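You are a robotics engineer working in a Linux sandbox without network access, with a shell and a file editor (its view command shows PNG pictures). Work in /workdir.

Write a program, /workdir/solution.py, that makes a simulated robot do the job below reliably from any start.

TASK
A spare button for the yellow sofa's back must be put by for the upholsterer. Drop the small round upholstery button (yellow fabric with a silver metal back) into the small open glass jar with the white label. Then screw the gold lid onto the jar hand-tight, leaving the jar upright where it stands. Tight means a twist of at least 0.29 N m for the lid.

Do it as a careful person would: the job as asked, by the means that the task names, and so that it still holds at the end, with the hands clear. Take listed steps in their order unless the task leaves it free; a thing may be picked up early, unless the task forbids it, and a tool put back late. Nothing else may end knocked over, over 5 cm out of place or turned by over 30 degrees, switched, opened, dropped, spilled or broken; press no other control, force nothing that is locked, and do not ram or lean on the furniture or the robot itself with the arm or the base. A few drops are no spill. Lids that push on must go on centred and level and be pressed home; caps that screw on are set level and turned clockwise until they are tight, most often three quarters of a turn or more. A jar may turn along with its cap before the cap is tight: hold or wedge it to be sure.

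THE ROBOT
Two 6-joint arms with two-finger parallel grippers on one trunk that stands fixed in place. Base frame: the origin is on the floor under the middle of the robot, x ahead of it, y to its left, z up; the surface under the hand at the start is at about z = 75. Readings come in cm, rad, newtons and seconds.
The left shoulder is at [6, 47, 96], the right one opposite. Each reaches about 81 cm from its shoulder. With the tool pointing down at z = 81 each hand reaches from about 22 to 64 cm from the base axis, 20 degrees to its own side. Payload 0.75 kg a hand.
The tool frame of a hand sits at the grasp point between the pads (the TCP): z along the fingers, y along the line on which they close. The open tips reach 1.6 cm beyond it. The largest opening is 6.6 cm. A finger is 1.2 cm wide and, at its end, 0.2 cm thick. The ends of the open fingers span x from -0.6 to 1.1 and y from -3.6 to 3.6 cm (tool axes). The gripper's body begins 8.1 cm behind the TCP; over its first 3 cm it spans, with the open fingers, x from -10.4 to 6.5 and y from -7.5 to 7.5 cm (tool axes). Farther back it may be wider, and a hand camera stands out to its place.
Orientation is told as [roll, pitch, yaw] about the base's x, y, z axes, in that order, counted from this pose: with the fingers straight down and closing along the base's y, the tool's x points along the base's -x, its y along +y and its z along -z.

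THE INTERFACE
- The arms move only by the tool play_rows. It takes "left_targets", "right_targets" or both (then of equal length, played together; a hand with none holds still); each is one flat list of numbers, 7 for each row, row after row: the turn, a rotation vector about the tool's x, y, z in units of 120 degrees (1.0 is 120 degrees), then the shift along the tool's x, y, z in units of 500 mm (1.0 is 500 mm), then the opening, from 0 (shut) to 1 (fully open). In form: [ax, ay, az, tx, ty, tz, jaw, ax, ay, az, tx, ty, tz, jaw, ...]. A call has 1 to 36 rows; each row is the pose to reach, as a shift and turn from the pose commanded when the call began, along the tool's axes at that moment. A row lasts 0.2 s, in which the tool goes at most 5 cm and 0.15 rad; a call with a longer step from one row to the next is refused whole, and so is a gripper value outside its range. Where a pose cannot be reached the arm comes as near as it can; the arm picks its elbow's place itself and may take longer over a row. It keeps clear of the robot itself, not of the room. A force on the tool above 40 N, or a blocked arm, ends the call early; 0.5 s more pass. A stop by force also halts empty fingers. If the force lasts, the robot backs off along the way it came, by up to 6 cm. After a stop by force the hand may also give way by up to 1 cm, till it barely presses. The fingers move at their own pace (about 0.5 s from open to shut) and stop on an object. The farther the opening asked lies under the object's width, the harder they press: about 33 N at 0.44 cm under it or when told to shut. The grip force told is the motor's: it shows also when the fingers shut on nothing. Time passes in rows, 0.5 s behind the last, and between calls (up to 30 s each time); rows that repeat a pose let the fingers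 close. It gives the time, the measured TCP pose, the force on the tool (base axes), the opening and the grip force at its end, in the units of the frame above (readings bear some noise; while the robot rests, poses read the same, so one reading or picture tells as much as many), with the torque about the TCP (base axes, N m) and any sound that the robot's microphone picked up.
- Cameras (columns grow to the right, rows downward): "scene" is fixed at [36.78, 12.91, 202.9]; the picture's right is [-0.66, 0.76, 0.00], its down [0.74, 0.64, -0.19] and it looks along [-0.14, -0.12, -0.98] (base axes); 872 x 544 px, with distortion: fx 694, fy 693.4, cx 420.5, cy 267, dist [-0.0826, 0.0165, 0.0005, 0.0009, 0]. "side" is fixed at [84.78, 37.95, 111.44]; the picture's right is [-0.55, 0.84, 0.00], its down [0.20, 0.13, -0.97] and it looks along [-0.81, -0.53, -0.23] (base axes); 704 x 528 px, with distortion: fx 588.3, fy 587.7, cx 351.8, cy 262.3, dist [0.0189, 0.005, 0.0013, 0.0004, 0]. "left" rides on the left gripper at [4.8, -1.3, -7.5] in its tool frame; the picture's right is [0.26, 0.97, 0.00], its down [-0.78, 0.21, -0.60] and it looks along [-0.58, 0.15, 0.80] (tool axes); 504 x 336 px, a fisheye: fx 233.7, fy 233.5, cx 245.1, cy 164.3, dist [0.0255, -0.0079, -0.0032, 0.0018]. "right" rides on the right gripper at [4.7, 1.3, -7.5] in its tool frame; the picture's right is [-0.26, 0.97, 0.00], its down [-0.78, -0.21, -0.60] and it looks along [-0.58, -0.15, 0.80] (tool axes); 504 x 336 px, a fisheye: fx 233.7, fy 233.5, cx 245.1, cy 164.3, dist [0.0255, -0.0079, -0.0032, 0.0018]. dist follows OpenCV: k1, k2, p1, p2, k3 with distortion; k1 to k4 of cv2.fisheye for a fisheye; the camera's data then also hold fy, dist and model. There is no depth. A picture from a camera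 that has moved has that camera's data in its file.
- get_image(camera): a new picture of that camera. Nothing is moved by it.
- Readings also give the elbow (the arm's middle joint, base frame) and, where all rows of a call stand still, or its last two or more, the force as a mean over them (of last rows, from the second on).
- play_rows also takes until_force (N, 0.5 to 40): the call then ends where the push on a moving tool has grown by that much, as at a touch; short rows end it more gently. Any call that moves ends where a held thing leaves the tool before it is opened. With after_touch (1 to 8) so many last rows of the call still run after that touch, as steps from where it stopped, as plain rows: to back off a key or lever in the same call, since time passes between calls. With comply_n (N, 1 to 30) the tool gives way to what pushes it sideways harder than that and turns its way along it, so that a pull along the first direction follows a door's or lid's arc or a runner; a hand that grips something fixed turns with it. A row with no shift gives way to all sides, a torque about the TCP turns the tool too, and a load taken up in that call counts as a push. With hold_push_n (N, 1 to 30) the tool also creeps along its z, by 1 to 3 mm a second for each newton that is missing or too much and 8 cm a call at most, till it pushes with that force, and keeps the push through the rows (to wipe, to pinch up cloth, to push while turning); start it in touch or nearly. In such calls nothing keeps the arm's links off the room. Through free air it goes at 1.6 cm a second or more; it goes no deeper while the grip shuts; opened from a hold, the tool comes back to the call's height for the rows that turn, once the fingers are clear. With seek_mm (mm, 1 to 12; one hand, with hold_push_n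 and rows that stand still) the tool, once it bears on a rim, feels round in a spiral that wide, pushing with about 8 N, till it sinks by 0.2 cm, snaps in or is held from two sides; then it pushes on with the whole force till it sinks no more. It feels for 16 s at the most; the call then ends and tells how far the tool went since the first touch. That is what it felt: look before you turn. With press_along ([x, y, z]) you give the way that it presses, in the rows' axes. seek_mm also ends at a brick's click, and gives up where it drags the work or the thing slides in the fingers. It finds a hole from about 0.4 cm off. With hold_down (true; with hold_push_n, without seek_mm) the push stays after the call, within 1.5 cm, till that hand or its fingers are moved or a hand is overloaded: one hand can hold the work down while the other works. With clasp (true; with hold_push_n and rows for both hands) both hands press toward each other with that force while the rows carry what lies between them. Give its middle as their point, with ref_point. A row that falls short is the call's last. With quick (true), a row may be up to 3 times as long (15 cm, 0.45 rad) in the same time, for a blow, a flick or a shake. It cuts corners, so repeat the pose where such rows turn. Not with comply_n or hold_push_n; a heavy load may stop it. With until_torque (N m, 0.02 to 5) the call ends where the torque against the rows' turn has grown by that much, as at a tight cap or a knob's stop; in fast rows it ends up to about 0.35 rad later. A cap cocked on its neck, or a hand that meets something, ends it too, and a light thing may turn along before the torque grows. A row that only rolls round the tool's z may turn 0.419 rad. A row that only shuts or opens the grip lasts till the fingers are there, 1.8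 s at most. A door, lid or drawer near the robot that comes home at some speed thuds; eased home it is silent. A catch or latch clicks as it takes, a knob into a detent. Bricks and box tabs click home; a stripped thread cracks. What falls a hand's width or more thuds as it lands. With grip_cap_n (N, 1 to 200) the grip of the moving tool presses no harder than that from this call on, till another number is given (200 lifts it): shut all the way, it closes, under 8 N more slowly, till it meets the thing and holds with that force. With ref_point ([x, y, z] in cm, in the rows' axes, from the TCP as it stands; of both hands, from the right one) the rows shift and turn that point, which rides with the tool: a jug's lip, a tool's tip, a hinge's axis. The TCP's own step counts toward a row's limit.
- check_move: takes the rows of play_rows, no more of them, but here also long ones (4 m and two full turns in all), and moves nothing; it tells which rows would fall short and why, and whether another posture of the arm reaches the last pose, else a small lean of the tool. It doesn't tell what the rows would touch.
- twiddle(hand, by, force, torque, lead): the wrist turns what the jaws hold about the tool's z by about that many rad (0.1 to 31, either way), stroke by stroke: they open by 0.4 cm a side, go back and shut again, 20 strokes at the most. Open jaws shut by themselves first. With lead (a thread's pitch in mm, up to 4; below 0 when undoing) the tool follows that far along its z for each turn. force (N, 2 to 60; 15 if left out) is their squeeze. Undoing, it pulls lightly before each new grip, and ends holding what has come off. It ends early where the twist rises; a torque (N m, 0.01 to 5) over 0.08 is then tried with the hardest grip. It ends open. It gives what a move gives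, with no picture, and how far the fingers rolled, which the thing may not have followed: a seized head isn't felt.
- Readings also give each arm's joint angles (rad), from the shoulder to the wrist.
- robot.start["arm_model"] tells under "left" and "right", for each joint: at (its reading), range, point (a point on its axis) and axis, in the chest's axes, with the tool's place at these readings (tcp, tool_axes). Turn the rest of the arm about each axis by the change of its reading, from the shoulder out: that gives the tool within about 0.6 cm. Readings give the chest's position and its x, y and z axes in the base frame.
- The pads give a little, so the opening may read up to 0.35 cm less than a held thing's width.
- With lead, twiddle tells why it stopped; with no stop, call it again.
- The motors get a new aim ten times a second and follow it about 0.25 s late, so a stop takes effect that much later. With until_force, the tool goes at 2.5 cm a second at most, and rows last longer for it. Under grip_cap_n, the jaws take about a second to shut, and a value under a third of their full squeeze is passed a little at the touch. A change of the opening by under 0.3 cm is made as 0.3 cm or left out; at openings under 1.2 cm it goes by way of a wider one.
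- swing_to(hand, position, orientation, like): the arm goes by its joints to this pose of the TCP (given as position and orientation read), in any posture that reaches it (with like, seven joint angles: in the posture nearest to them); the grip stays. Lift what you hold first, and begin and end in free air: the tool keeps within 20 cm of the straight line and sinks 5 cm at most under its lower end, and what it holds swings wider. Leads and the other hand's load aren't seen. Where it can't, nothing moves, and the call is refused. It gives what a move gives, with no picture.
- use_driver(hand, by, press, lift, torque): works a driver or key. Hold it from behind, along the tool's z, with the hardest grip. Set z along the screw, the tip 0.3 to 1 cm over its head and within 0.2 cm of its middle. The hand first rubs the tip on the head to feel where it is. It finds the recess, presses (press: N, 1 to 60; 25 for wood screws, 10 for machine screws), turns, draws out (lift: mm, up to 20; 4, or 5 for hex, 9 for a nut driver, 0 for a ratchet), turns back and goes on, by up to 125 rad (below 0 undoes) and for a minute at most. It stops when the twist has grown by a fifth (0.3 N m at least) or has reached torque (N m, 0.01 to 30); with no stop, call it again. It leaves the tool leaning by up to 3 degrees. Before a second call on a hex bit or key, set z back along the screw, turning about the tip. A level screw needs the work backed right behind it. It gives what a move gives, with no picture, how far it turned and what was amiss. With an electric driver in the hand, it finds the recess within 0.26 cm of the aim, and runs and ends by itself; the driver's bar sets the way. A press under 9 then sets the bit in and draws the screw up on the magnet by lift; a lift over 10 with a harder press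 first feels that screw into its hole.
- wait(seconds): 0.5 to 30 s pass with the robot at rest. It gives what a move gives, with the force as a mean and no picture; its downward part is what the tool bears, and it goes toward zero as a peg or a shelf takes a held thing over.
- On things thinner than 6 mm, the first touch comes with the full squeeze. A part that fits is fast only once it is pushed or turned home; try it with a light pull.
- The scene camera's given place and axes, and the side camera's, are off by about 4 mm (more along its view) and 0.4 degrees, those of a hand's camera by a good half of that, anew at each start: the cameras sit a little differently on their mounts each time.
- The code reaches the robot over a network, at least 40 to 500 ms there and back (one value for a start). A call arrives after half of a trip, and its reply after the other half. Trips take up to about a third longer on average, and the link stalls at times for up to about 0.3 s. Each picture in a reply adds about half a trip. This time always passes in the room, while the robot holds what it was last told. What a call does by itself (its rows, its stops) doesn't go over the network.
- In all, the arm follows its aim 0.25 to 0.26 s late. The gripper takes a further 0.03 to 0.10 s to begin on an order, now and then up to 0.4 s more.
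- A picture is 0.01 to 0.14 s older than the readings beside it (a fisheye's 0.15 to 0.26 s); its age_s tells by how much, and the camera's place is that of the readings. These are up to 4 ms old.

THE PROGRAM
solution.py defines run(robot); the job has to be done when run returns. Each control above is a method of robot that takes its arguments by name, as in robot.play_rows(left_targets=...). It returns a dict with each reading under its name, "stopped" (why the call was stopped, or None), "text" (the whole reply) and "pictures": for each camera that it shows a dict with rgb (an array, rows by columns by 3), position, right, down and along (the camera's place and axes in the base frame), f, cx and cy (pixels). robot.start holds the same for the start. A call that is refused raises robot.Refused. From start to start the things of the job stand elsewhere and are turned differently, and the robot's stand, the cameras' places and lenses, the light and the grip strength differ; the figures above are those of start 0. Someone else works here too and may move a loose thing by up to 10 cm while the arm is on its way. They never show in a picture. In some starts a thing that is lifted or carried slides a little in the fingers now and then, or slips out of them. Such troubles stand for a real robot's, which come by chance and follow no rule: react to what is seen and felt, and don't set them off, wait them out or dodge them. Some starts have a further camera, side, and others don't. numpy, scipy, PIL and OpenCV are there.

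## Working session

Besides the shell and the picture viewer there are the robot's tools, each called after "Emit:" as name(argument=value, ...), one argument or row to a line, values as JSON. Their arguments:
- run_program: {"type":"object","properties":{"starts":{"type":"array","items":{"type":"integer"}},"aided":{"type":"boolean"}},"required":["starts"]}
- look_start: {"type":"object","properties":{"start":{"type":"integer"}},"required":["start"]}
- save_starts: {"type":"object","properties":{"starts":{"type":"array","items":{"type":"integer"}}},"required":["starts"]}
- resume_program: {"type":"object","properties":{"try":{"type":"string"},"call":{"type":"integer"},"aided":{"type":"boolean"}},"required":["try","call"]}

Start 0 reads:
t: 0.0
left_position: [27.26, 9.86, 105.67]
left_orientation: [0.008, 0.007, -0.002]
left_force: [0.7, 0.0, 0.0]
left_torque: [0.04, -0.04, -0.04]
left_grip_width: 6.6
left_gripper_force: 0.1
left_joint angles: [1.051, 0.246, 0.0, 1.258, 0.002, 1.649, 1.049]
left_elbow: [12.5, 35.6, 123.61]
right_position: [31.96, -15.28, 102.97]
right_orientation: [-0.009, 0.007, 0.002]
right_force: [-0.2, 0.5, -1.2]
right_torque: [0.06, 0.03, 0.0]
right_grip_width: 6.6
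right_gripper_force: 0.1
right_joint angles: [0.885, 0.18, 0.0, 1.44, 0.0, 1.532, 0.883]
right_elbow: [13.1, -38.3, 124.41]
chest position: [-0.01, -0.01, 96.02]
chest axes: [[1.0, 0.0, 0.0], [0.0, 1.0, 0.0], [0.0, 0.0, 1.0]]
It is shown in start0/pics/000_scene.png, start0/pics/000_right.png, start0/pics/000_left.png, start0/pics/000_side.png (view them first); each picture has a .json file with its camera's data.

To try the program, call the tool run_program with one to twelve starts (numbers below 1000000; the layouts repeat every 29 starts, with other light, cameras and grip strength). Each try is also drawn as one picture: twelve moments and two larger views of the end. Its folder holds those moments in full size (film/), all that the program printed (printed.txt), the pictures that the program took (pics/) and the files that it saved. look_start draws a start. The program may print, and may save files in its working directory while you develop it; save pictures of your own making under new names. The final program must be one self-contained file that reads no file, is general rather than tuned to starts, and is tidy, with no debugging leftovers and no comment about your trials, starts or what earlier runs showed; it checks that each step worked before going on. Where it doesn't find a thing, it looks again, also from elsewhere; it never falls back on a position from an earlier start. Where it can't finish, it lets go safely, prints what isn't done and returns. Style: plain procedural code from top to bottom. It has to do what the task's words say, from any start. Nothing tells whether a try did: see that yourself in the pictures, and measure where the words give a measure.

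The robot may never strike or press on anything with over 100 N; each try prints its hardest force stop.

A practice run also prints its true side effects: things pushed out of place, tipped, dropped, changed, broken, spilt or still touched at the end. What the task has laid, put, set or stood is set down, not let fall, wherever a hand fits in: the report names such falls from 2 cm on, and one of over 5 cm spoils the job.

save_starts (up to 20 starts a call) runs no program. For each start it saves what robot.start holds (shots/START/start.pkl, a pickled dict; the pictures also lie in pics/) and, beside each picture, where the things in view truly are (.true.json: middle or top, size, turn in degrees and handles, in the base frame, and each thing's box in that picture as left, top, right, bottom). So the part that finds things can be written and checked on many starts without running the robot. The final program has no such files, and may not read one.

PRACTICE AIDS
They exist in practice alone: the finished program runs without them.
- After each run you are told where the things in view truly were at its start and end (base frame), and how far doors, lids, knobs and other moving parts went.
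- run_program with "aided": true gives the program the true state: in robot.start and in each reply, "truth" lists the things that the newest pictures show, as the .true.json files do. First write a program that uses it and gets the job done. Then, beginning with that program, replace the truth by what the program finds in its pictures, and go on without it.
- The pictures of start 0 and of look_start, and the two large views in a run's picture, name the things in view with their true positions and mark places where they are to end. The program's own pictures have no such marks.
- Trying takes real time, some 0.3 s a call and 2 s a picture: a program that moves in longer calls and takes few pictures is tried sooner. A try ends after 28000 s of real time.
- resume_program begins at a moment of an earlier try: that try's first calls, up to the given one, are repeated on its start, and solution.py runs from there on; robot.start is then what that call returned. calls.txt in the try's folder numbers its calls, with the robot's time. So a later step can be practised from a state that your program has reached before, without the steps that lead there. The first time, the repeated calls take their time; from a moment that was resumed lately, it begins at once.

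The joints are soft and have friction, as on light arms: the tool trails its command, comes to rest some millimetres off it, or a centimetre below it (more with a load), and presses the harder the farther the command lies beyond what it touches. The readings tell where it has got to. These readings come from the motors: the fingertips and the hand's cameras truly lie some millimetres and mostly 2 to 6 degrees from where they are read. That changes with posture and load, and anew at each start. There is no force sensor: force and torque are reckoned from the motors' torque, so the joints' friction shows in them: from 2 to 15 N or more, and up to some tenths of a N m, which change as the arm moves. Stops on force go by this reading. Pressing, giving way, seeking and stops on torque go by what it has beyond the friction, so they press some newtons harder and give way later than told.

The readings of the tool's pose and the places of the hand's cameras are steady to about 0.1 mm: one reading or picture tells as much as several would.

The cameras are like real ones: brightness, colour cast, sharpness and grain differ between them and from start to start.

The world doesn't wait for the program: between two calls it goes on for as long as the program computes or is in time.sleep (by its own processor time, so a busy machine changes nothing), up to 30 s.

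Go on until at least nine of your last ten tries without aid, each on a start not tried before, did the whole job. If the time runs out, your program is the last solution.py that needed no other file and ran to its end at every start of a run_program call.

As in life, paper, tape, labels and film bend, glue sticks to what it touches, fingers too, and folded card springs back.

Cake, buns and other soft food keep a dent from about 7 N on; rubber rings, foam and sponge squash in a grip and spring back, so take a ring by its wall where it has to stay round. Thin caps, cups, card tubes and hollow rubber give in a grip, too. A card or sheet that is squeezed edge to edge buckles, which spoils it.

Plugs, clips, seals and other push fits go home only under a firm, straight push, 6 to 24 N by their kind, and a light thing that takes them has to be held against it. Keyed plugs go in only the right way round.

```bash
cd /workdir; ls -laR . | head -50; for f in start0/pics/*.json; do echo $f; cat $f; echo; done; nproc; python3 -c "import cv2, scipy, numpy; print(cv2.__version__, scipy.__version__, numpy.__version__)"; python3 --version; pip list 2>/dev/null
```

```text
.:
total 16
drwxr-xr-x  4 agent agent 4096 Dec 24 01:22 .
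drwxr-xr-x 22 root  root  4096 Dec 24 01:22 ..
drwxr-xr-x  2 agent agent 4096 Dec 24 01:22 pics
drwxr-xr-x  3 agent agent 4096 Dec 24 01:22 start0

./pics:
total 8
drwxr-xr-x 2 agent agent 4096 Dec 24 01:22 .
drwxr-xr-x 4 agent agent 4096 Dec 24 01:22 ..

./start0:
total 12
drwxr-xr-x 3 agent agent 4096 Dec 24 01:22 .
drwxr-xr-x 4 agent agent 4096 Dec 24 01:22 ..
drwxr-xr-x 2 agent agent 4096 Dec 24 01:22 pics

./start0/pics:
total 1700
drwxr-xr-x 2 agent agent   4096 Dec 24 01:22 .
drwxr-xr-x 3 agent agent   4096 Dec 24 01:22 ..
-rw-r--r-- 1 agent agent    271 Jan  1  1970 000_left.json
-rw-r--r-- 1 agent agent 272437 Jan  1  1970 000_left.png
-rw-r--r-- 1 agent agent    276 Jan  1  1970 000_right.json
-rw-r--r-- 1 agent agent 255448 Jan  1  1970 000_right.png
-rw-r--r-- 1 agent agent    271 Jan  1  1970 000_scene.json
-rw-r--r-- 1 agent agent 700709 Jan  1  1970 000_scene.png
-rw-r--r-- 1 agent agent    271 Jan  1  1970 000_side.json
-rw-r--r-- 1 agent agent 477586 Jan  1  1970 000_side.png
start0/pics/000_left.json
{"position": [22.67, 8.49, 113.14], "right": [-0.2538, 0.9672, 0.0099], "down": [0.7801, 0.1986, 0.5932], "along": [0.5718, 0.1583, -0.805], "f": 233.7, "cx": 245.1, "cy": 164.3, "fy": 233.5, "dist": [0.0255, -0.0079, -0.0032, 0.0018], "model": "fisheye", "age_s": 0.203}
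start0/pics/000_right.json
{"position": [27.19, -14.09, 110.48], "right": [0.2565, 0.9665, -0.0116], "down": [0.7797, -0.1998, 0.5936], "along": [0.5714, -0.1612, -0.8047], "f": 233.7, "cx": 245.1, "cy": 164.3, "fy": 233.5, "dist": [0.0255, -0.0079, -0.0032, 0.0018], "model": "fisheye", "age_s": 0.172}
start0/pics/000_scene.json
{"position": [36.78, 12.91, 202.9], "right": [-0.6551, 0.7556, 0.0], "down": [0.7417, 0.643, -0.1909], "along": [-0.1442, -0.125, -0.9816], "f": 694.0, "cx": 420.5, "cy": 267.0, "fy": 693.4, "dist": [-0.0826, 0.0165, 0.0005, 0.0009, 0], "model": "radial", "age_s": 0.072}
start0/pics/000_side.json
{"position": [84.78, 37.95, 111.44], "right": [-0.546, 0.8378, 0.0], "down": [0.1966, 0.1281, -0.9721], "along": [-0.8144, -0.5307, -0.2347], "f": 588.3, "cx": 351.8, "cy": 262.3, "fy": 587.7, "dist": [0.0189, 0.005, 0.0013, 0.0004, 0], "model": "radial", "age_s": 0.094}
2
4.12.0 1.16.1 2.3.5
Python 3.13.15
```

View /workdir/start0/pics/000_scene.png

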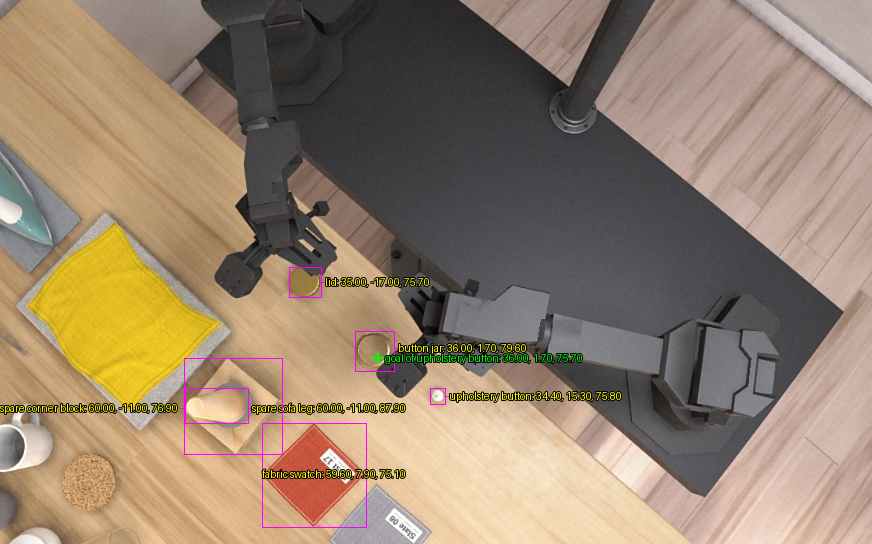

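View /workdir/start0/pics/000_right.png

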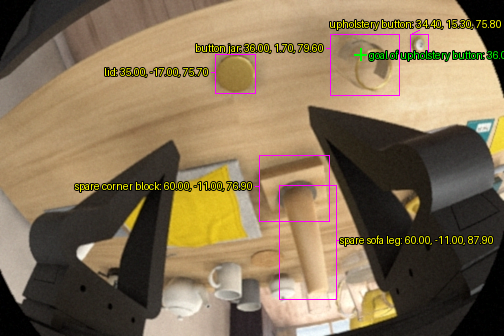

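View /workdir/start0/pics/000_left.png

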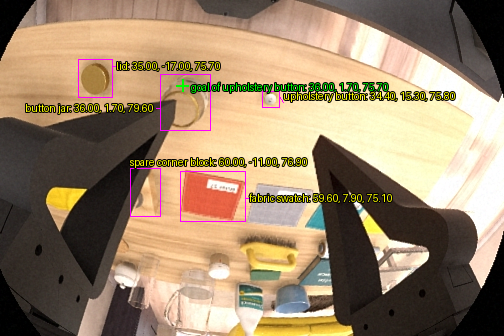

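View /workdir/start0/pics/000_side.png

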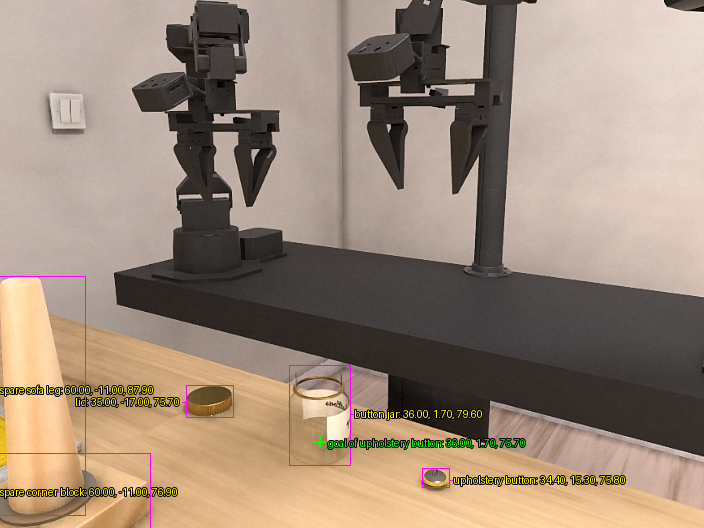

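Emit:
save_starts(
  starts=[0,1,2,3,4,5,6,7,8,9,10,11,12,13,14,15,16,17,18,19],
)

```text
shots/0: start.pkl, pics/000_scene.true.json, pics/000_right.true.json, pics/000_left.true.json, pics/000_side.true.json
shots/1: start.pkl, pics/000_scene.true.json, pics/000_right.true.json, pics/000_left.true.json, pics/000_side.true.json
shots/2: start.pkl, pics/000_scene.true.json, pics/000_right.true.json, pics/000_left.true.json, pics/000_side.true.json
shots/3: start.pkl, pics/000_scene.true.json, pics/000_right.true.json, pics/000_left.true.json, pics/000_side.true.json
shots/4: start.pkl, pics/000_scene.true.json, pics/000_right.true.json, pics/000_left.true.json, pics/000_side.true.json
shots/5: start.pkl, pics/000_scene.true.json, pics/000_right.true.json, pics/000_left.true.json, pics/000_side.true.json
shots/6: start.pkl, pics/000_scene.true.json, pics/000_right.true.json, pics/000_left.true.json, pics/000_side.true.json
shots/7: start.pkl, pics/000_scene.true.json, pics/000_right.true.json, pics/000_left.true.json, pics/000_side.true.json
shots/8: start.pkl, pics/000_scene.true.json, pics/000_right.true.json, pics/000_left.true.json, pics/000_side.true.json
shots/9: start.pkl, pics/000_scene.true.json, pics/000_right.true.json, pics/000_left.true.json, pics/000_side.true.json
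shots/10: start.pkl, pics/000_scene.true.json, pics/000_right.true.json, pics/000_left.true.json, pics/000_side.true.json
shots/11: start.pkl, pics/000_scene.true.json, pics/000_right.true.json, pics/000_left.true.json, pics/000_side.true.json
shots/12: start.pkl, pics/000_scene.true.json, pics/000_right.true.json, pics/000_left.true.json, pics/000_side.true.json
shots/13: start.pkl, pics/000_scene.true.json, pics/000_right.true.json, pics/000_left.true.json, pics/000_side.true.json
shots/14: start.pkl, pics/000_scene.true.json, pics/000_right.true.json, pics/000_left.true.json, pics/000_side.true.json
shots/15: start.pkl, pics/000_scene.true.json, pics/000_right.true.json, pics/000_left.true.json, pics/000_side.true.json
shots/16: start.pkl, pics/000_scene.true.json, pics/000_right.true.json, pics/000_left.true.json, pics/000_side.true.json
shots/17: start.pkl, pics/000_scene.true.json, pics/000_right.true.json, pics/000_left.true.json, pics/000_side.true.json
shots/18: start.pkl, pics/000_scene.true.json, pics/000_right.true.json, pics/000_left.true.json, pics/000_side.true.json
shots/19: start.pkl, pics/000_scene.true.json, pics/000_right.true.json, pics/000_left.true.json, pics/000_side.true.json
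```

```bash
cd /workdir; ls shots/0 shots/0/pics; cat shots/0/pics/000_scene.true.json; echo; python3 -c "
import pickle
d=pickle.load(open('shots/0/start.pkl','rb'))
for k,v in d.items():
    if k=='pictures':
        for c,p in v.items(): print(c,{a:(b if a!='rgb' else b.shape) for a,b in p.items()})
    else: print(k,':',v)
"
```

```text
shots/0:
pics
start.pkl

shots/0/pics:
000_left.json
000_left.png
000_left.true.json
000_right.json
000_right.png
000_right.true.json
000_scene.json
000_scene.png
000_scene.true.json
000_side.json
000_side.png
000_side.true.json
{"time_s": 0.0, "things": [{"name": "upholstery button", "centre": [34.4, 15.3, 75.8], "size": [2.8, 2.8, 1.7], "yaw": -17.0, "tilt": 0, "foot_top_z": [75.0, 76.7], "box": [430, 388, 445, 404]}, {"name": "button jar", "centre": [36.0, 1.7, 79.6], "size": [6.8, 6.8, 9.3], "yaw": -120.0, "tilt": 0, "foot_top_z": [75.0, 84.3], "box": [355, 331, 394, 371]}, {"name": "lid", "centre": [35.0, -17.0, 75.7], "size": [5.8, 5.7, 1.5], "yaw": -90.0, "tilt": 0, "foot_top_z": [75.0, 76.5], "box": [289, 267, 321, 297]}, {"name": "spare sofa leg", "centre": [60.0, -11.0, 87.9], "size": [5.9, 5.9, 21.7], "yaw": -86.0, "tilt": 0, "foot_top_z": [77.0, 98.7], "box": [185, 388, 248, 423]}, {"name": "spare corner block", "centre": [60.0, -11.0, 76.9], "size": [12.0, 12.0, 3.8], "yaw": -86.0, "tilt": 0, "foot_top_z": [75.0, 78.8], "box": [184, 358, 282, 454]}, {"name": "fabric swatch", "centre": [59.6, 7.9, 75.1], "corners": [[66.3, 14.1, 75.1], [53.4, 14.8, 75.2], [52.8, 1.8, 75.1], [65.7, 1.1, 75.1]], "top_z": 75.2, "own_corners": [[53.4, 14.8, 75.2], [52.8, 1.8, 75.1], [65.7, 1.1, 75.1], [66.3, 14.1, 75.1]], "lies_open": 1.0, "box": [262, 423, 366, 527]}]}
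stopped : None
text : t: 0.0
left_position: [27.26, 9.86, 105.67]
left_orientation: [0.008, 0.007, -0.002]
left_force: [0.7, 0.0, 0.0]
left_torque: [0.04, -0.04, -0.04]
left_grip_width: 6.6
left_gripper_force: 0.1
left_joint angles: [1.051, 0.246, 0.0, 1.258, 0.002, 1.649, 1.049]
left_elbow: [12.5, 35.6, 123.61]
right_position: [31.96, -15.28, 102.97]
right_orientation: [-0.009, 0.007, 0.002]
right_force: [-0.2, 0.5, -1.2]
right_torque: [0.06, 0.03, 0.0]
right_grip_width: 6.6
right_gripper_force: 0.1
right_joint angles: [0.885, 0.18, 0.0, 1.44, 0.0, 1.532, 0.883]
right_elbow: [13.1, -38.3, 124.41]
chest position: [-0.01, -0.01, 96.02]
chest axes: [[1.0, 0.0, 0.0], [0.0, 1.0, 0.0], [0.0, 0.0, 1.0]]
t : 0.0
left_position : [27.26, 9.86, 105.67]
left_orientation : [0.008, 0.007, -0.002]
left_force : [0.7, 0.0, 0.0]
left_torque : [0.04, -0.04, -0.04]
left_grip_width : 6.6
left_gripper_force : 0.1
left_joint angles : [1.051, 0.246, 0.0, 1.258, 0.002, 1.649, 1.049]
left_elbow : [12.5, 35.6, 123.61]
right_position : [31.96, -15.28, 102.97]
right_orientation : [-0.009, 0.007, 0.002]
right_force : [-0.2, 0.5, -1.2]
right_torque : [0.06, 0.03, 0.0]
right_grip_width : 6.6
right_gripper_force : 0.1
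right_joint angles : [0.885, 0.18, 0.0, 1.44, 0.0, 1.532, 0.883]
right_elbow : [13.1, -38.3, 124.41]
chest position : [-0.01, -0.01, 96.02]
chest axes : [[1.0, 0.0, 0.0], [0.0, 1.0, 0.0], [0.0, 0.0, 1.0]]
scene {'position': array([ 36.78,  12.91, 202.9 ]), 'right': array([-0.6551,  0.7556,  0.    ]), 'down': array([ 0.7417,  0.643 , -0.1909]), 'along': array([-0.1442, -0.125 , -0.9816]), 'f': 694.0, 'cx': 420.5, 'cy': 267.0, 'fy': 693.4, 'dist': array([-0.0826,  0.0165,  0.0005,  0.0009,  0.    ]), 'model': 'radial', 'age_s': 0.072, 'rgb': (544, 872, 3)}
right {'position': array([ 27.19, -14.09, 110.48]), 'right': array([ 0.2565,  0.9665, -0.0116]), 'down': array([ 0.7797, -0.1998,  0.5936]), 'along': array([ 0.5714, -0.1612, -0.8047]), 'f': 233.7, 'cx': 245.1, 'cy': 164.3, 'fy': 233.5, 'dist': array([ 0.0255, -0.0079, -0.0032,  0.0018]), 'model': 'fisheye', 'age_s': 0.172, 'rgb': (336, 504, 3)}
left {'position': array([ 22.67,   8.49, 113.14]), 'right': array([-0.2538,  0.9672,  0.0099]), 'down': array([0.7801, 0.1986, 0.5932]), 'along': array([ 0.5718,  0.1583, -0.805 ]), 'f': 233.7, 'cx': 245.1, 'cy': 164.3, 'fy': 233.5, 'dist': array([ 0.0255, -0.0079, -0.0032,  0.0018]), 'model': 'fisheye', 'age_s': 0.203, 'rgb': (336, 504, 3)}
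side {'position': array([ 84.78,  37.95, 111.44]), 'right': array([-0.546 ,  0.8378,  0.    ]), 'down': array([ 0.1966,  0.1281, -0.9721]), 'along': array([-0.8144, -0.5307, -0.2347]), 'f': 588.3, 'cx': 351.8, 'cy': 262.3, 'fy': 587.7, 'dist': array([0.0189, 0.005 , 0.0013, 0.0004, 0.    ]), 'model': 'radial', 'age_s': 0.094, 'rgb': (528, 704, 3)}
arm_model : {'left': {'at': [1.05034, 0.24627, 0.00017, 1.25821, 0.00157, 1.64864, 1.04842], 'range': [[-3.05433, 3.05433], [-1.81514, 1.22173], [0.0, 0.0], [0.03491, 3.10669], [-3.05433, 3.05433], [-1.8326, 2.19911], [-3.05433, 3.05433]], 'point': [[6.0, 47.0, -4.8], [6.0, 47.0, 0.0], [6.0, 47.0, 0.0], [12.51, 35.65, 27.64], [22.43, 18.33, 28.97], [27.39, 9.68, 29.63], [27.32, 9.77, 19.16]], 'axis': [[0.0, 0.0, -1.0], [0.8676, 0.4973, 0.0], [0.0, 0.0, 0.0], [0.8676, 0.4973, 0.0], [-0.4962, 0.8657, -0.0663], [0.8676, 0.4972, -0.0015], [0.007, -0.0092, 0.9999]], 'slides': [False, False, False, False, False, False, False], 'tcp': [27.26, 9.86, 9.66], 'tool_axes': [[-1.0, 0.0011, 0.0062], [0.0012, 1.0, 0.0092], [-0.0062, 0.0092, -0.9999]]}, 'right': {'at': [0.88523, 0.18029, 0.0, 1.44042, 0.00017, 1.53257, 0.88331], 'range': [[-3.05433, 3.05433], [-1.81514, 1.22173], [0.0, 0.0], [0.03491, 3.10669], [-3.05433, 3.05433], [-1.8326, 2.19911], [-3.05433, 3.05433]], 'point': [[6.0, -47.0, -4.81], [6.0, -47.0, 0.0], [6.0, -47.0, 0.0], [13.12, -38.3, 28.45], [25.76, -22.84, 27.45], [32.08, -15.11, 26.95], [32.01, -15.2, 16.47]], 'axis': [[0.0, 0.0, 1.0], [-0.7741, 0.6331, 0.0], [0.0, 0.0, 0.0], [-0.7741, 0.6331, 0.0], [0.6323, 0.7731, -0.0499], [-0.7741, 0.6331, 0.0001], [-0.0075, -0.009, -0.9999]], 'slides': [False, False, False, False, False, False, False], 'tcp': [31.94, -15.29, 6.97], 'tool_axes': [[-1.0, -0.0011, 0.0067], [-0.0011, 1.0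, -0.009], [-0.0067, -0.009, -0.9999]]}}
```

Emit:
save_starts(
  starts=[20,21,22,23,24,25,26,27,28,29,30,31,32,33,34,35,36,37,38,39],
)

```text
shots/20: start.pkl, pics/000_scene.true.json, pics/000_right.true.json, pics/000_left.true.json, pics/000_side.true.json
shots/21: start.pkl, pics/000_scene.true.json, pics/000_right.true.json, pics/000_left.true.json, pics/000_side.true.json
shots/22: start.pkl, pics/000_scene.true.json, pics/000_right.true.json, pics/000_left.true.json, pics/000_side.true.json
shots/23: start.pkl, pics/000_scene.true.json, pics/000_right.true.json, pics/000_left.true.json, pics/000_side.true.json
shots/24: start.pkl, pics/000_scene.true.json, pics/000_right.true.json, pics/000_left.true.json, pics/000_side.true.json
shots/25: start.pkl, pics/000_scene.true.json, pics/000_right.true.json, pics/000_left.true.json, pics/000_side.true.json
shots/26: start.pkl, pics/000_scene.true.json, pics/000_right.true.json, pics/000_left.true.json, pics/000_side.true.json
shots/27: start.pkl, pics/000_scene.true.json, pics/000_right.true.json, pics/000_left.true.json, pics/000_side.true.json
shots/28: start.pkl, pics/000_scene.true.json, pics/000_right.true.json, pics/000_left.true.json, pics/000_side.true.json
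shots/29: start.pkl, pics/000_scene.true.json, pics/000_right.true.json, pics/000_left.true.json, pics/000_side.true.json
shots/30: start.pkl, pics/000_scene.true.json, pics/000_right.true.json, pics/000_left.true.json, pics/000_side.true.json
shots/31: start.pkl, pics/000_scene.true.json, pics/000_right.true.json, pics/000_left.true.json, pics/000_side.true.json
shots/32: start.pkl, pics/000_scene.true.json, pics/000_right.true.json, pics/000_left.true.json, pics/000_side.true.json
shots/33: start.pkl, pics/000_scene.true.json, pics/000_right.true.json, pics/000_left.true.json, pics/000_side.true.json
shots/34: start.pkl, pics/000_scene.true.json, pics/000_right.true.json, pics/000_left.true.json, pics/000_side.true.json
shots/35: start.pkl, pics/000_scene.true.json, pics/000_right.true.json, pics/000_left.true.json, pics/000_side.true.json
shots/36: start.pkl, pics/000_scene.true.json, pics/000_right.true.json, pics/000_left.true.json, pics/000_side.true.json
shots/37: start.pkl, pics/000_scene.true.json, pics/000_right.true.json, pics/000_left.true.json, pics/000_side.true.json
shots/38: start.pkl, pics/000_scene.true.json, pics/000_right.true.json, pics/000_left.true.json, pics/000_side.true.json
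shots/39: start.pkl, pics/000_scene.true.json, pics/000_right.true.json, pics/000_left.true.json, pics/000_side.true.json
```

```bash
cd /workdir; cat > tab.py <<'E'
import pickle, json, glob, os
for s in range(40):
    d=pickle.load(open(f'shots/{s}/start.pkl','rb'))
    T={}
    for f in glob.glob(f'shots/{s}/pics/*.true.json'):
        for t in json.load(open(f))['things']: T[t['name']]=t
    print(s, list(d['pictures']), d['left_position'], d['right_position'], d['chest position'], d['pictures']['scene']['position'], d['arm_model']['left']['point'][1])
    for n,t in T.items():
        if n in('upholstery button','button jar','lid'): print('    ',n,t['centre'],t.get('size'),t.get('yaw'),t.get('tilt'),t.get('foot_top_z'))
    print('     others',[(n,t['centre']) for n,t in T.items() if n not in('upholstery button','button jar','lid')])
E
python3 tab.py
```

```text
0 ['scene', 'right', 'left', 'side'] [27.26, 9.86, 105.67] [31.96, -15.28, 102.97] [-0.01, -0.01, 96.02] [ 36.78  12.91 202.9 ] [6.0, 47.0, 0.0]
     upholstery button [34.4, 15.3, 75.8] [2.8, 2.8, 1.7] -17.0 0 [75.0, 76.7]
     button jar [36.0, 1.7, 79.6] [6.8, 6.8, 9.3] -120.0 0 [75.0, 84.3]
     lid [35.0, -17.0, 75.7] [5.8, 5.7, 1.5] -90.0 0 [75.0, 76.5]
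     others [('spare sofa leg', [60.0, -11.0, 87.9]), ('spare corner block', [60.0, -11.0, 76.9]), ('fabric swatch', [59.6, 7.9, 75.1])]
1 ['scene', 'right', 'left', 'side'] [37.03, 19.46, 102.86] [27.84, -8.16, 108.96] [0.01, 0.0, 95.97] [ 53.56   6.08 169.05] [6.0, 47.0, 0.0]
     upholstery button [47.8, 15.1, 75.8] [2.8, 2.8, 1.7] -160.0 0 [75.0, 76.7]
     button jar [28.3, 3.9, 79.6] [6.8, 6.8, 9.3] 43.0 0 [75.0, 84.3]
     lid [35.0, -12.0, 75.7] [5.8, 5.7, 1.5] -90.0 0 [75.0, 76.5]
     others [('fabric swatch', [59.6, 44.9, 75.1]), ('spare sofa leg', [60.0, -6.0, 87.9]), ('spare corner block', [60.0, -6.0, 76.9])]
2 ['scene', 'right', 'left', 'side'] [32.12, 14.99, 104.94] [32.02, -15.08, 106.49] [0.0, 0.01, 95.99] [ 44.77  -1.12 167.57] [6.0, 47.0, 0.0]
     upholstery button [47.3, 1.8, 75.8] [2.8, 2.8, 1.7] -8.0 0 [75.0, 76.7]
     button jar [35.5, 1.1, 79.6] [6.8, 6.8, 9.3] -103.0 0 [75.0, 84.3]
     lid [40.0, -12.0, 75.7] [5.8, 5.7, 1.5] -90.0 0 [75.0, 76.5]
     others [('spare sofa leg', [65.0, -6.0, 87.9]), ('fabric swatch', [64.6, 12.9, 75.1])]
3 ['scene', 'right', 'left', 'side'] [36.89, 19.74, 102.94] [34.25, -9.02, 102.82] [0.01, -0.01, 96.0] [  9.07   4.79 166.47] [6.0, 47.0, 0.0]
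     upholstery button [51.0, 7.5, 75.8] [2.8, 2.8, 1.7] -62.0 0 [75.0, 76.7]
     button jar [36.6, 9.8, 79.6] [6.8, 6.8, 9.3] 1.0 0 [75.0, 84.3]
     lid [40.0, -12.0, 75.7] [5.8, 5.7, 1.5] -90.0 0 [75.0, 76.5]
     others [('spare sofa leg', [65.0, -6.0, 87.9]), ('fabric swatch', [64.6, 28.9, 75.1]), ('spare corner block', [65.0, -6.0, 76.9]), ('sewing drawer', [52.0, 24.7, 63.7])]
4 ['scene', 'right', 'left', 'side'] [27.24, 9.89, 109.62] [29.64, -19.5, 113.21] [0.0, -0.01, 95.99] [ 40.13 -10.98 170.68] [6.0, 47.0, 0.0]
     upholstery button [43.8, 10.3, 75.8] [2.8, 2.8, 1.7] 86.0 0 [75.0, 76.7]
     button jar [39.2, -4.8, 79.6] [6.8, 6.8, 9.3] 99.0 0 [75.0, 84.3]
     lid [30.0, -12.0, 75.7] [5.8, 5.7, 1.5] -90.0 0 [75.0, 76.5]
     others [('spare sofa leg', [55.0, -6.0, 87.9]), ('fabric swatch', [54.6, 12.9, 75.1])]
5 ['scene', 'right', 'left', 'side'] [34.13, 9.61, 102.78] [28.96, -20.42, 110.57] [-0.01, 0.0, 96.0] [ 20.91  -7.94 171.3 ] [6.0, 47.0, 0.0]
     upholstery button [50.2, 3.0, 75.8] [2.8, 2.8, 1.7] -177.0 0 [75.0, 76.7]
     button jar [32.6, -7.9, 79.6] [6.8, 6.8, 9.3] 152.0 0 [75.0, 84.3]
     lid [40.0, -17.0, 75.7] [5.8, 5.7, 1.5] -90.0 0 [75.0, 76.5]
     others [('spare sofa leg', [65.0, -11.0, 87.9]), ('fabric swatch', [64.6, 23.9, 75.1])]
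6 ['scene', 'right', 'left', 'side'] [32.37, 14.35, 102.91] [27.4, -9.57, 107.8] [-0.01, 0.01, 95.98] [ -5.01  20.23 200.24] [6.0, 47.0, 0.0]
     upholstery button [35.9, 10.7, 75.8] [2.8, 2.8, 1.7] -115.0 0 [75.0, 76.7]
     button jar [25.7, 0.5, 79.6] [6.8, 6.8, 9.3] -22.0 0 [75.0, 84.3]
     lid [47.4, -12.0, 75.7] [5.8, 5.7, 1.5] -45.0 0 [75.0, 76.5]
     others [('fabric swatch', [24.5, 45.6, 75.1]), ('spare sofa leg', [60.8, 9.9, 87.9]), ('spare corner block', [60.8, 9.9, 76.9]), ('sewing drawer', [29.9, 22.5, 63.7]), ('scrubbing brush', [45.0, 45.5, 79.2])]
7 ['scene', 'right', 'left', 'side'] [31.37, 16.4, 106.02] [33.6, -11.24, 102.82] [0.0, -0.02, 95.99] [ 55.37   7.71 163.58] [6.0, 47.0, 0.0]
     upholstery button [44.0, 8.0, 75.8] [2.8, 2.8, 1.7] 134.0 0 [75.0, 76.7]
     button jar [31.8, 7.0, 79.6] [6.8, 6.8, 9.3] -86.0 0 [75.0, 84.3]
     lid [40.0, -12.0, 75.7] [5.8, 5.7, 1.5] -90.0 0 [75.0, 76.5]
     others [('spare sofa leg', [65.0, -6.0, 87.9]), ('spare corner block', [65.0, -6.0, 76.9])]
8 ['scene', 'right', 'left', 'side'] [31.33, 16.56, 108.79] [27.28, -9.73, 105.68] [0.01, -0.03, 95.99] [ 59.22 -24.07 198.88] [6.0, 47.0, 0.0]
     upholstery button [32.2, 17.4, 75.8] [2.8, 2.8, 1.7] 145.0 0 [75.0, 76.7]
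     button jar [52.5, 3.8, 79.6] [6.8, 6.8, 9.3] 114.0 0 [75.0, 84.3]
     lid [40.0, -12.0, 75.7] [5.8, 5.7, 1.5] -90.0 0 [75.0, 76.5]
     others [('spare sofa leg', [65.0, -6.0, 87.9])]
9 ['scene', 'right', 'left', 'side'] [28.37, 5.97, 105.94] [30.02, -18.82, 112.25] [0.0, -0.01, 95.98] [ 33.96 -10.03 168.66] [6.0, 47.0, 0.0]
     upholstery button [30.4, -2.2, 75.8] [2.8, 2.8, 1.7] 75.0 0 [75.0, 76.7]
     button jar [45.7, -8.4, 79.6] [6.8, 6.8, 9.3] -80.0 0 [75.0, 84.3]
     lid [35.0, -17.0, 75.7] [5.8, 5.7, 1.5] -90.0 0 [75.0, 76.5]
     others [('spare sofa leg', [60.0, -11.0, 87.9]), ('fabric swatch', [59.6, 7.9, 75.1])]
10 ['scene', 'right', 'left', 'side'] [26.68, 11.42, 107.39] [32.05, -15.12, 106.83] [0.01, 0.01, 96.0] [ 56.02  -6.53 200.66] [6.0, 47.0, 0.0]
     upholstery button [37.7, 15.8, 75.8] [2.8, 2.8, 1.7] -67.0 0 [75.0, 76.7]
     button jar [27.4, -0.7, 79.6] [6.8, 6.8, 9.3] -18.0 0 [75.0, 84.3]
     lid [35.0, -12.0, 75.7] [5.8, 5.7, 1.5] -90.0 0 [75.0, 76.5]
     others [('spare sofa leg', [60.0, -6.0, 87.9]), ('spare corner block', [60.0, -6.0, 76.9])]
11 ['scene', 'right', 'left', 'side'] [28.14, 6.76, 105.34] [34.06, -31.87, 107.48] [-0.0, 0.01, 96.01] [  2.83 -14.54 169.95] [6.0, 47.0, 0.0]
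     upholstery button [26.3, 4.0, 75.8] [2.8, 2.8, 1.7] -128.0 0 [75.0, 76.7]
     button jar [45.9, -13.3, 79.6] [6.8, 6.8, 9.3] 157.0 0 [75.0, 84.3]
     lid [35.0, -17.0, 75.7] [5.8, 5.7, 1.5] -90.0 0 [75.0, 76.5]
     others [('spare sofa leg', [60.0, -11.0, 87.9]), ('armrest cover', [63.0, -38.4, 76.5]), ('fabric swatch', [59.6, 7.9, 75.1]), ('pressing board', [62.8, -38.0, 75.7])]
12 ['scene', 'right', 'left', 'side'] [27.72, 8.62, 108.3] [31.56, -16.05, 108.76] [-0.0, 0.0, 95.98] [ 48.14   0.86 162.8 ] [6.0, 47.0, 0.0]
     upholstery button [30.1, 7.6, 75.8] [2.8, 2.8, 1.7] -164.0 0 [75.0, 76.7]
     button jar [33.3, -2.3, 79.6] [6.8, 6.8, 9.3] -22.0 0 [75.0, 84.3]
     lid [40.0, -17.0, 75.7] [5.8, 5.7, 1.5] -90.0 0 [75.0, 76.5]
     others [('spare sofa leg', [65.0, -11.0, 87.9])]
13 ['scene', 'right', 'left', 'side'] [34.51, 8.0, 102.77] [26.8, -11.06, 108.86] [-0.02, -0.01, 96.02] [ 52.7   14.87 167.95] [6.0, 47.0, 0.0]
     upholstery button [47.2, 19.6, 75.8] [2.8, 2.8, 1.7] 139.0 0 [75.0, 76.7]
     button jar [44.4, -8.2, 79.6] [6.8, 6.8, 9.3] 11.0 0 [75.0, 84.3]
     lid [35.0, -12.0, 75.7] [5.8, 5.7, 1.5] -90.0 0 [75.0, 76.5]
     others [('spare sofa leg', [60.0, -6.0, 87.9]), ('fabric swatch', [59.6, 28.9, 75.1]), ('spare corner block', [60.0, -6.0, 76.9])]
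14 ['scene', 'right', 'left', 'side'] [30.2, 18.57, 108.95] [33.84, -10.37, 102.79] [-0.0, -0.02, 95.99] [ 5.5800e+01 -1.0000e-02  1.6304e+02] [6.0, 47.0, 0.0]
     upholstery button [34.9, 18.0, 75.8] [2.8, 2.8, 1.7] 96.0 0 [75.0, 76.7]
     button jar [40.7, 4.7, 79.6] [6.8, 6.8, 9.3] -109.0 0 [75.0, 84.3]
     lid [35.0, -12.0, 75.7] [5.8, 5.7, 1.5] -90.0 0 [75.0, 76.5]
     others [('spare sofa leg', [60.0, -6.0, 87.9]), ('spare corner block', [60.0, -6.0, 76.9]), ('fabric swatch', [59.6, 12.9, 75.1])]
15 ['scene', 'right', 'left', 'side'] [31.76, 15.79, 105.49] [31.89, -15.35, 102.94] [0.0, -0.01, 95.99] [  8.44   9.4  162.57] [6.0, 47.0, 0.0]
     upholstery button [37.4, 5.6, 75.8] [2.8, 2.8, 1.7] 82.0 0 [75.0, 76.7]
     button jar [46.0, 1.9, 79.6] [6.8, 6.8, 9.3] 76.0 0 [75.0, 84.3]
     lid [40.0, -12.0, 75.7] [5.8, 5.7, 1.5] -90.0 0 [75.0, 76.5]
     others [('spare sofa leg', [65.0, -6.0, 87.9]), ('spare corner block', [65.0, -6.0, 76.9])]
16 ['scene', 'right', 'left', 'side'] [35.27, 22.51, 102.92] [28.58, -4.99, 107.62] [-0.0, 0.0, 96.01] [ -1.91  18.41 165.68] [6.0, 47.0, 0.0]
     upholstery button [37.7, 26.0, 75.8] [2.8, 2.8, 1.7] -97.0 0 [75.0, 76.7]
     button jar [41.3, 8.6, 79.6] [6.8, 6.8, 9.3] 37.0 0 [75.0, 84.3]
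     lid [30.0, -7.0, 75.7] [5.8, 5.7, 1.5] -90.0 0 [75.0, 76.5]
     others [('spare sofa leg', [55.0, -1.0, 87.9]), ('fabric swatch', [54.6, 49.9, 75.1]), ('spare corner block', [55.0, -1.0, 76.9]), ('scrubbing brush', [69.0, 35.3, 79.2])]
17 ['scene', 'right', 'left', 'side'] [27.97, 8.0, 109.26] [26.28, -12.2, 107.2] [-0.01, 0.01, 95.99] [ 49.59   6.35 200.48] [6.0, 47.0, 0.0]
     upholstery button [29.7, -1.0, 75.8] [2.8, 2.8, 1.7] 177.0 0 [75.0, 76.7]
     button jar [43.3, -0.4, 79.6] [6.8, 6.8, 9.3] 63.0 0 [75.0, 84.3]
     lid [35.0, -12.0, 75.7] [5.8, 5.7, 1.5] -90.0 0 [75.0, 76.5]
     others [('spare sofa leg', [60.0, -6.0, 87.9])]
18 ['scene', 'right', 'left', 'side'] [33.54, 11.41, 102.84] [36.73, -19.98, 103.0] [0.02, -0.0, 96.0] [  2.62   3.06 165.21] [6.0, 47.0, 0.0]
     upholstery button [46.1, 6.6, 75.8] [2.8, 2.8, 1.7] -144.0 0 [75.0, 76.7]
     button jar [40.8, -5.1, 79.6] [6.8, 6.8, 9.3] -124.0 0 [75.0, 84.3]
     lid [35.0, -17.0, 75.7] [5.8, 5.7, 1.5] -90.0 0 [75.0, 76.5]
     others [('spare sofa leg', [60.0, -11.0, 87.9]), ('spare corner block', [60.0, -11.0, 76.9]), ('fabric swatch', [59.6, 23.9, 75.1]), ('armrest cover', [63.0, -38.4, 76.5]), ('pressing board', [62.8, -38.0, 75.7]), ('sewing drawer', [47.0, 19.7, 63.7])]
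19 ['scene', 'right', 'left', 'side'] [28.94, 2.06, 106.73] [45.4, -39.5, 105.83] [0.0, 0.02, 96.01] [ 24.78 -17.51 169.2 ] [6.0, 47.0, 0.0]
     upholstery button [36.5, -7.5, 75.8] [2.8, 2.8, 1.7] -96.0 0 [75.0, 76.7]
     button jar [45.6, -12.4, 79.6] [6.8, 6.8, 9.3] 90.0 0 [75.0, 84.3]
     lid [35.0, -17.0, 75.7] [5.8, 5.7, 1.5] -90.0 0 [75.0, 76.5]
     others [('armrest cover', [63.0, -38.4, 76.5]), ('pressing board', [62.8, -38.0, 75.7]), ('spare sofa leg', [60.0, -11.0, 87.9]), ('spare corner block', [60.0, -11.0, 76.9]), ('iron heat dial', [62.0, -73.5, 83.5]), ('fabric swatch', [59.6, 7.9, 75.1])]
20 ['scene', 'right', 'left', 'side'] [26.57, 11.59, 108.91] [31.04, -17.07, 106.91] [-0.01, 0.01, 96.0] [ 52.17  -8.77 165.54] [6.0, 47.0, 0.0]
     upholstery button [33.1, 11.5, 75.8] [2.8, 2.8, 1.7] 107.0 0 [75.0, 76.7]
     button jar [49.0, -2.2, 79.6] [6.8, 6.8, 9.3] -152.0 0 [75.0, 84.3]
     lid [40.0, -17.0, 75.7] [5.8, 5.7, 1.5] -90.0 0 [75.0, 76.5]
     others [('spare sofa leg', [65.0, -11.0, 87.9])]
21 ['scene', 'right', 'left', 'side'] [27.82, 8.29, 109.42] [30.87, -17.35, 109.23] [0.0, 0.0, 96.0] [ 34.71  11.95 167.48] [6.0, 47.0, 0.0]
     upholstery button [39.1, 12.8, 75.8] [2.8, 2.8, 1.7] -18.0 0 [75.0, 76.7]
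     button jar [38.6, -2.5, 79.6] [6.8, 6.8, 9.3] 29.0 0 [75.0, 84.3]
     lid [35.0, -12.0, 75.7] [5.8, 5.7, 1.5] -90.0 0 [75.0, 76.5]
     others [('spare sofa leg', [60.0, -6.0, 87.9]), ('spare corner block', [60.0, -6.0, 76.9])]
22 ['scene', 'right', 'left', 'side'] [27.72, 8.59, 105.56] [25.95, -12.87, 108.54] [0.0, 0.0, 95.99] [ 48.12   0.73 166.71] [6.0, 47.0, 0.0]
     upholstery button [46.3, 5.3, 75.8] [2.8, 2.8, 1.7] 36.0 0 [75.0, 76.7]
     button jar [46.0, -4.3, 79.6] [6.8, 6.8, 9.3] -163.0 0 [75.0, 84.3]
     lid [35.0, -12.0, 75.7] [5.8, 5.7, 1.5] -90.0 0 [75.0, 76.5]
     others [('spare sofa leg', [60.0, -6.0, 87.9]), ('fabric swatch', [59.6, 12.9, 75.1])]
23 ['scene', 'right', 'left', 'side'] [30.76, 17.66, 108.41] [32.84, -13.26, 105.36] [-0.01, 0.01, 96.0] [  7.87   0.88 169.24] [6.0, 47.0, 0.0]
     upholstery button [47.6, 14.8, 75.8] [2.8, 2.8, 1.7] 134.0 0 [75.0, 76.7]
     button jar [41.0, 2.5, 79.6] [6.8, 6.8, 9.3] -24.0 0 [75.0, 84.3]
     lid [35.0, -17.0, 75.7] [5.8, 5.7, 1.5] -90.0 0 [75.0, 76.5]
     others [('spare sofa leg', [60.0, -11.0, 87.9]), ('spare corner block', [60.0, -11.0, 76.9]), ('fabric swatch', [59.6, 23.9, 75.1])]
24 ['scene', 'right', 'left', 'side'] [33.1, 12.57, 102.84] [35.09, -22.72, 103.01] [-0.01, 0.01, 96.0] [ -3.16  11.28 199.6 ] [6.0, 47.0, 0.0]
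     upholstery button [29.6, 9.1, 75.8] [2.8, 2.8, 1.7] 44.0 0 [75.0, 76.7]
     button jar [28.8, -3.3, 79.6] [6.8, 6.8, 9.3] -125.0 0 [75.0, 84.3]
     lid [35.0, -17.0, 75.7] [5.8, 5.7, 1.5] -90.0 0 [75.0, 76.5]
     others [('spare sofa leg', [60.0, -11.0, 87.9]), ('spare corner block', [60.0, -11.0, 76.9]), ('fabric swatch', [59.6, 23.9, 75.1]), ('armrest cover', [63.0, -38.4, 76.5]), ('pressing board', [62.8, -38.0, 75.7]), ('sewing drawer', [47.0, 19.7, 63.7])]
25 ['scene', 'right', 'left', 'side'] [31.27, 16.69, 109.63] [26.79, -11.05, 107.93] [0.0, -0.0, 96.0] [ 38.87   0.29 167.44] [6.0, 47.0, 0.0]
     upholstery button [34.4, 18.8, 75.8] [2.8, 2.8, 1.7] 49.0 0 [75.0, 76.7]
     button jar [39.3, -1.3, 79.6] [6.8, 6.8, 9.3] 64.0 0 [75.0, 84.3]
     lid [35.0, -12.0, 75.7] [5.8, 5.7, 1.5] -90.0 0 [75.0, 76.5]
     others [('spare sofa leg', [60.0, -6.0, 87.9]), ('fabric swatch', [59.6, 12.9, 75.1])]
26 ['scene', 'right', 'left', 'side'] [36.37, 20.73, 102.92] [26.65, -11.51, 107.09] [0.01, -0.01, 96.01] [ 28.02  -2.99 166.72] [6.0, 47.0, 0.0]
     upholstery button [37.7, 11.3, 75.8] [2.8, 2.8, 1.7] -17.0 0 [75.0, 76.7]
     button jar [34.8, 2.0, 79.6] [6.8, 6.8, 9.3] 47.0 0 [75.0, 84.3]
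     lid [35.0, -12.0, 75.7] [5.8, 5.7, 1.5] -90.0 0 [75.0, 76.5]
     others [('fabric swatch', [59.6, 44.9, 75.1]), ('spare sofa leg', [60.0, -6.0, 87.9]), ('spare corner block', [60.0, -6.0, 76.9])]
27 ['scene', 'right', 'left', 'side'] [34.06, 9.53, 102.8] [30.18, -18.61, 110.97] [-0.02, 0.0, 96.0] [ 17.12  -7.52 170.96] [6.0, 47.0, 0.0]
     upholstery button [22.8, 1.4, 75.8] [2.8, 2.8, 1.7] -135.0 0 [75.0, 76.7]
     button jar [42.8, 0.0, 79.6] [6.8, 6.8, 9.3] 179.0 0 [75.0, 84.3]
     lid [30.0, -17.0, 75.7] [5.8, 5.7, 1.5] -90.0 0 [75.0, 76.5]
     others [('spare sofa leg', [55.0, -11.0, 87.9]), ('fabric swatch', [54.6, 23.9, 75.1]), ('spare corner block', [55.0, -11.0, 76.9])]
28 ['scene', 'right', 'left', 'side'] [34.8, 6.78, 102.76] [31.24, -16.75, 105.74] [-0.01, 0.01, 96.02] [ 10.18  -8.62 165.66] [6.0, 47.0, 0.0]
     upholstery button [42.5, -0.9, 75.8] [2.8, 2.8, 1.7] -75.0 0 [75.0, 76.7]
     button jar [35.0, -3.2, 79.6] [6.8, 6.8, 9.3] -23.0 0 [75.0, 84.3]
     lid [35.0, -17.0, 75.7] [5.8, 5.7, 1.5] -90.0 0 [75.0, 76.5]
     others [('spare sofa leg', [60.0, -11.0, 87.9]), ('fabric swatch', [59.6, 23.9, 75.1]), ('spare corner block', [60.0, -11.0, 76.9]), ('sewing drawer', [47.0, 19.7, 63.7])]
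29 ['scene', 'right', 'left', 'side'] [33.41, 11.76, 102.89] [27.43, -9.47, 108.76] [0.0, -0.01, 96.0] [  9.75   9.83 166.99] [6.0, 47.0, 0.0]
     upholstery button [34.4, 15.3, 75.8] [2.8, 2.8, 1.7] -17.0 0 [75.0, 76.7]
     button jar [36.0, 1.7, 79.6] [6.8, 6.8, 9.3] -120.0 0 [75.0, 84.3]
     lid [35.0, -17.0, 75.7] [5.8, 5.7, 1.5] -90.0 0 [75.0, 76.5]
     others [('fabric swatch', [59.6, 23.9, 75.1]), ('spare sofa leg', [60.0, -11.0, 87.9]), ('sewing drawer', [47.0, 19.7, 63.7]), ('spare corner block', [60.0, -11.0, 76.9])]
30 ['scene', 'right', 'left', 'side'] [31.78, 15.67, 102.89] [26.87, -10.99, 108.45] [-0.01, -0.01, 95.99] [ 68.8  -10.14 200.68] [6.0, 47.0, 0.0]
     upholstery button [47.8, 15.1, 75.8] [2.8, 2.8, 1.7] -159.0 0 [75.0, 76.7]
     button jar [28.3, 3.9, 79.6] [6.8, 6.8, 9.3] 43.0 0 [75.0, 84.3]
     lid [35.0, -12.0, 75.7] [5.8, 5.7, 1.5] -90.0 0 [75.0, 76.5]
     others [('spare sofa leg', [60.0, -6.0, 87.9]), ('fabric swatch', [59.6, 28.9, 75.1]), ('spare corner block', [60.0, -6.0, 76.9])]
31 ['scene', 'right', 'left', 'side'] [33.23, 12.18, 102.88] [27.19, -10.15, 110.01] [-0.0, -0.01, 95.99] [ 56.92  -3.23 163.77] [6.0, 47.0, 0.0]
     upholstery button [47.3, 1.8, 75.8] [2.8, 2.8, 1.7] -8.0 0 [75.0, 76.7]
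     button jar [35.5, 1.1, 79.6] [6.8, 6.8, 9.3] -103.0 0 [75.0, 84.3]
     lid [40.0, -12.0, 75.7] [5.8, 5.7, 1.5] -90.0 0 [75.0, 76.5]
     others [('spare sofa leg', [65.0, -6.0, 87.9]), ('fabric swatch', [64.6, 28.9, 75.1]), ('sewing drawer', [52.0, 24.7, 63.7]), ('spare corner block', [65.0, -6.0, 76.9])]
32 ['scene', 'right', 'left', 'side'] [31.69, 15.87, 102.94] [28.1, -7.35, 107.43] [-0.01, 0.0, 95.99] [ 46.53  10.67 204.16] [6.0, 47.0, 0.0]
     upholstery button [51.0, 7.5, 75.8] [2.8, 2.8, 1.7] -62.0 0 [75.0, 76.7]
     button jar [36.6, 9.8, 79.6] [6.8, 6.8, 9.3] 1.0 0 [75.0, 84.3]
     lid [40.0, -12.0, 75.7] [5.8, 5.7, 1.5] -90.0 0 [75.0, 76.5]
     others [('spare sofa leg', [65.0, -6.0, 87.9]), ('fabric swatch', [64.6, 28.9, 75.1])]
33 ['scene', 'right', 'left', 'side'] [33.35, 11.91, 102.85] [30.88, -17.44, 110.27] [0.01, 0.02, 96.0] [ 12.45 -10.78 170.61] [6.0, 47.0, 0.0]
     upholstery button [43.8, 10.3, 75.8] [2.8, 2.8, 1.7] 86.0 0 [75.0, 76.7]
     button jar [39.2, -4.8, 79.6] [6.8, 6.8, 9.3] 99.0 0 [75.0, 84.3]
     lid [30.0, -12.0, 75.7] [5.8, 5.7, 1.5] -90.0 0 [75.0, 76.5]
     others [('spare sofa leg', [55.0, -6.0, 87.9]), ('fabric swatch', [54.6, 28.9, 75.1]), ('spare corner block', [55.0, -6.0, 76.9])]
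34 ['scene', 'right', 'left', 'side'] [28.81, 3.63, 107.49] [31.1, -17.03, 111.45] [0.01, 0.01, 96.01] [ 48.89   6.3  168.46] [6.0, 47.0, 0.0]
     upholstery button [50.2, 3.0, 75.8] [2.8, 2.8, 1.7] -177.0 0 [75.0, 76.7]
     button jar [32.6, -7.9, 79.6] [6.8, 6.8, 9.3] 152.0 0 [75.0, 84.3]
     lid [40.0, -17.0, 75.7] [5.8, 5.7, 1.5] -90.0 0 [75.0, 76.5]
     others [('spare sofa leg', [65.0, -11.0, 87.9])]
35 ['scene', 'right', 'left', 'side'] [31.8, 15.64, 102.9] [26.53, -11.77, 107.96] [-0.01, 0.01, 96.0] [ 41.47  -0.96 171.35] [6.0, 47.0, 0.0]
     upholstery button [35.9, 10.7, 75.8] [2.8, 2.8, 1.7] -115.0 0 [75.0, 76.7]
     button jar [25.7, 0.5, 79.6] [6.8, 6.8, 9.3] -22.0 0 [75.0, 84.3]
     lid [47.4, -12.0, 75.7] [5.8, 5.7, 1.5] -45.0 0 [75.0, 76.5]
     others [('fabric swatch', [24.5, 45.6, 75.1]), ('spare sofa leg', [60.8, 9.9, 87.9]), ('spare corner block', [60.8, 9.9, 76.9]), ('scrubbing brush', [45.0, 45.5, 79.2])]
36 ['scene', 'right', 'left', 'side'] [30.87, 17.36, 110.12] [33.47, -11.71, 102.88] [0.0, 0.02, 95.98] [ 32.67   4.65 169.46] [6.0, 47.0, 0.0]
     upholstery button [44.0, 8.0, 75.8] [2.8, 2.8, 1.7] 135.0 0 [75.0, 76.7]
     button jar [31.8, 7.0, 79.6] [6.8, 6.8, 9.3] -86.0 0 [75.0, 84.3]
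     lid [40.0, -12.0, 75.7] [5.8, 5.7, 1.5] -90.0 0 [75.0, 76.5]
     others [('spare sofa leg', [65.0, -6.0, 87.9]), ('spare corner block', [65.0, -6.0, 76.9])]
37 ['scene', 'right', 'left', 'side'] [37.11, 19.32, 102.94] [32.7, -13.48, 102.91] [0.0, 0.0, 96.01] [ 27.21   4.02 170.41] [6.0, 47.0, 0.0]
     upholstery button [32.2, 17.4, 75.8] [2.8, 2.8, 1.7] 145.0 0 [75.0, 76.7]
     button jar [52.5, 3.8, 79.6] [6.8, 6.8, 9.3] 114.0 0 [75.0, 84.3]
     lid [40.0, -12.0, 75.7] [5.8, 5.7, 1.5] -90.0 0 [75.0, 76.5]
     others [('spare sofa leg', [65.0, -6.0, 87.9]), ('fabric swatch', [64.6, 28.9, 75.1]), ('spare corner block', [65.0, -6.0, 76.9])]
38 ['scene', 'right', 'left', 'side'] [34.81, 6.47, 102.8] [35.86, -21.47, 102.96] [0.0, 0.01, 95.99] [ 45.54  -9.34 166.72] [6.0, 47.0, 0.0]
     upholstery button [30.4, -2.2, 75.8] [2.8, 2.8, 1.7] 75.0 0 [75.0, 76.7]
     button jar [45.7, -8.4, 79.6] [6.8, 6.8, 9.3] -80.0 0 [75.0, 84.3]
     lid [35.0, -17.0, 75.7] [5.8, 5.7, 1.5] -90.0 0 [75.0, 76.5]
     others [('spare sofa leg', [60.0, -11.0, 87.9]), ('spare corner block', [60.0, -11.0, 76.9]), ('fabric swatch', [59.6, 23.9, 75.1]), ('armrest cover', [63.0, -38.4, 76.5]), ('pressing board', [62.8, -38.0, 75.7])]
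39 ['scene', 'right', 'left', 'side'] [26.29, 12.29, 109.84] [33.02, -12.73, 102.89] [-0.02, 0.01, 96.0] [ 12.58 -16.43 168.51] [6.0, 47.0, 0.0]
     upholstery button [37.7, 15.8, 75.8] [2.8, 2.8, 1.7] -67.0 0 [75.0, 76.7]
     button jar [27.4, -0.7, 79.6] [6.8, 6.8, 9.3] -18.0 0 [75.0, 84.3]
     lid [35.0, -12.0, 75.7] [5.8, 5.7, 1.5] -90.0 0 [75.0, 76.5]
     others [('spare sofa leg', [60.0, -6.0, 87.9]), ('spare corner block', [60.0, -6.0, 76.9]), ('armrest cover', [63.0, -33.4, 76.5]), ('pressing board', [62.8, -33.0, 75.7])]
```

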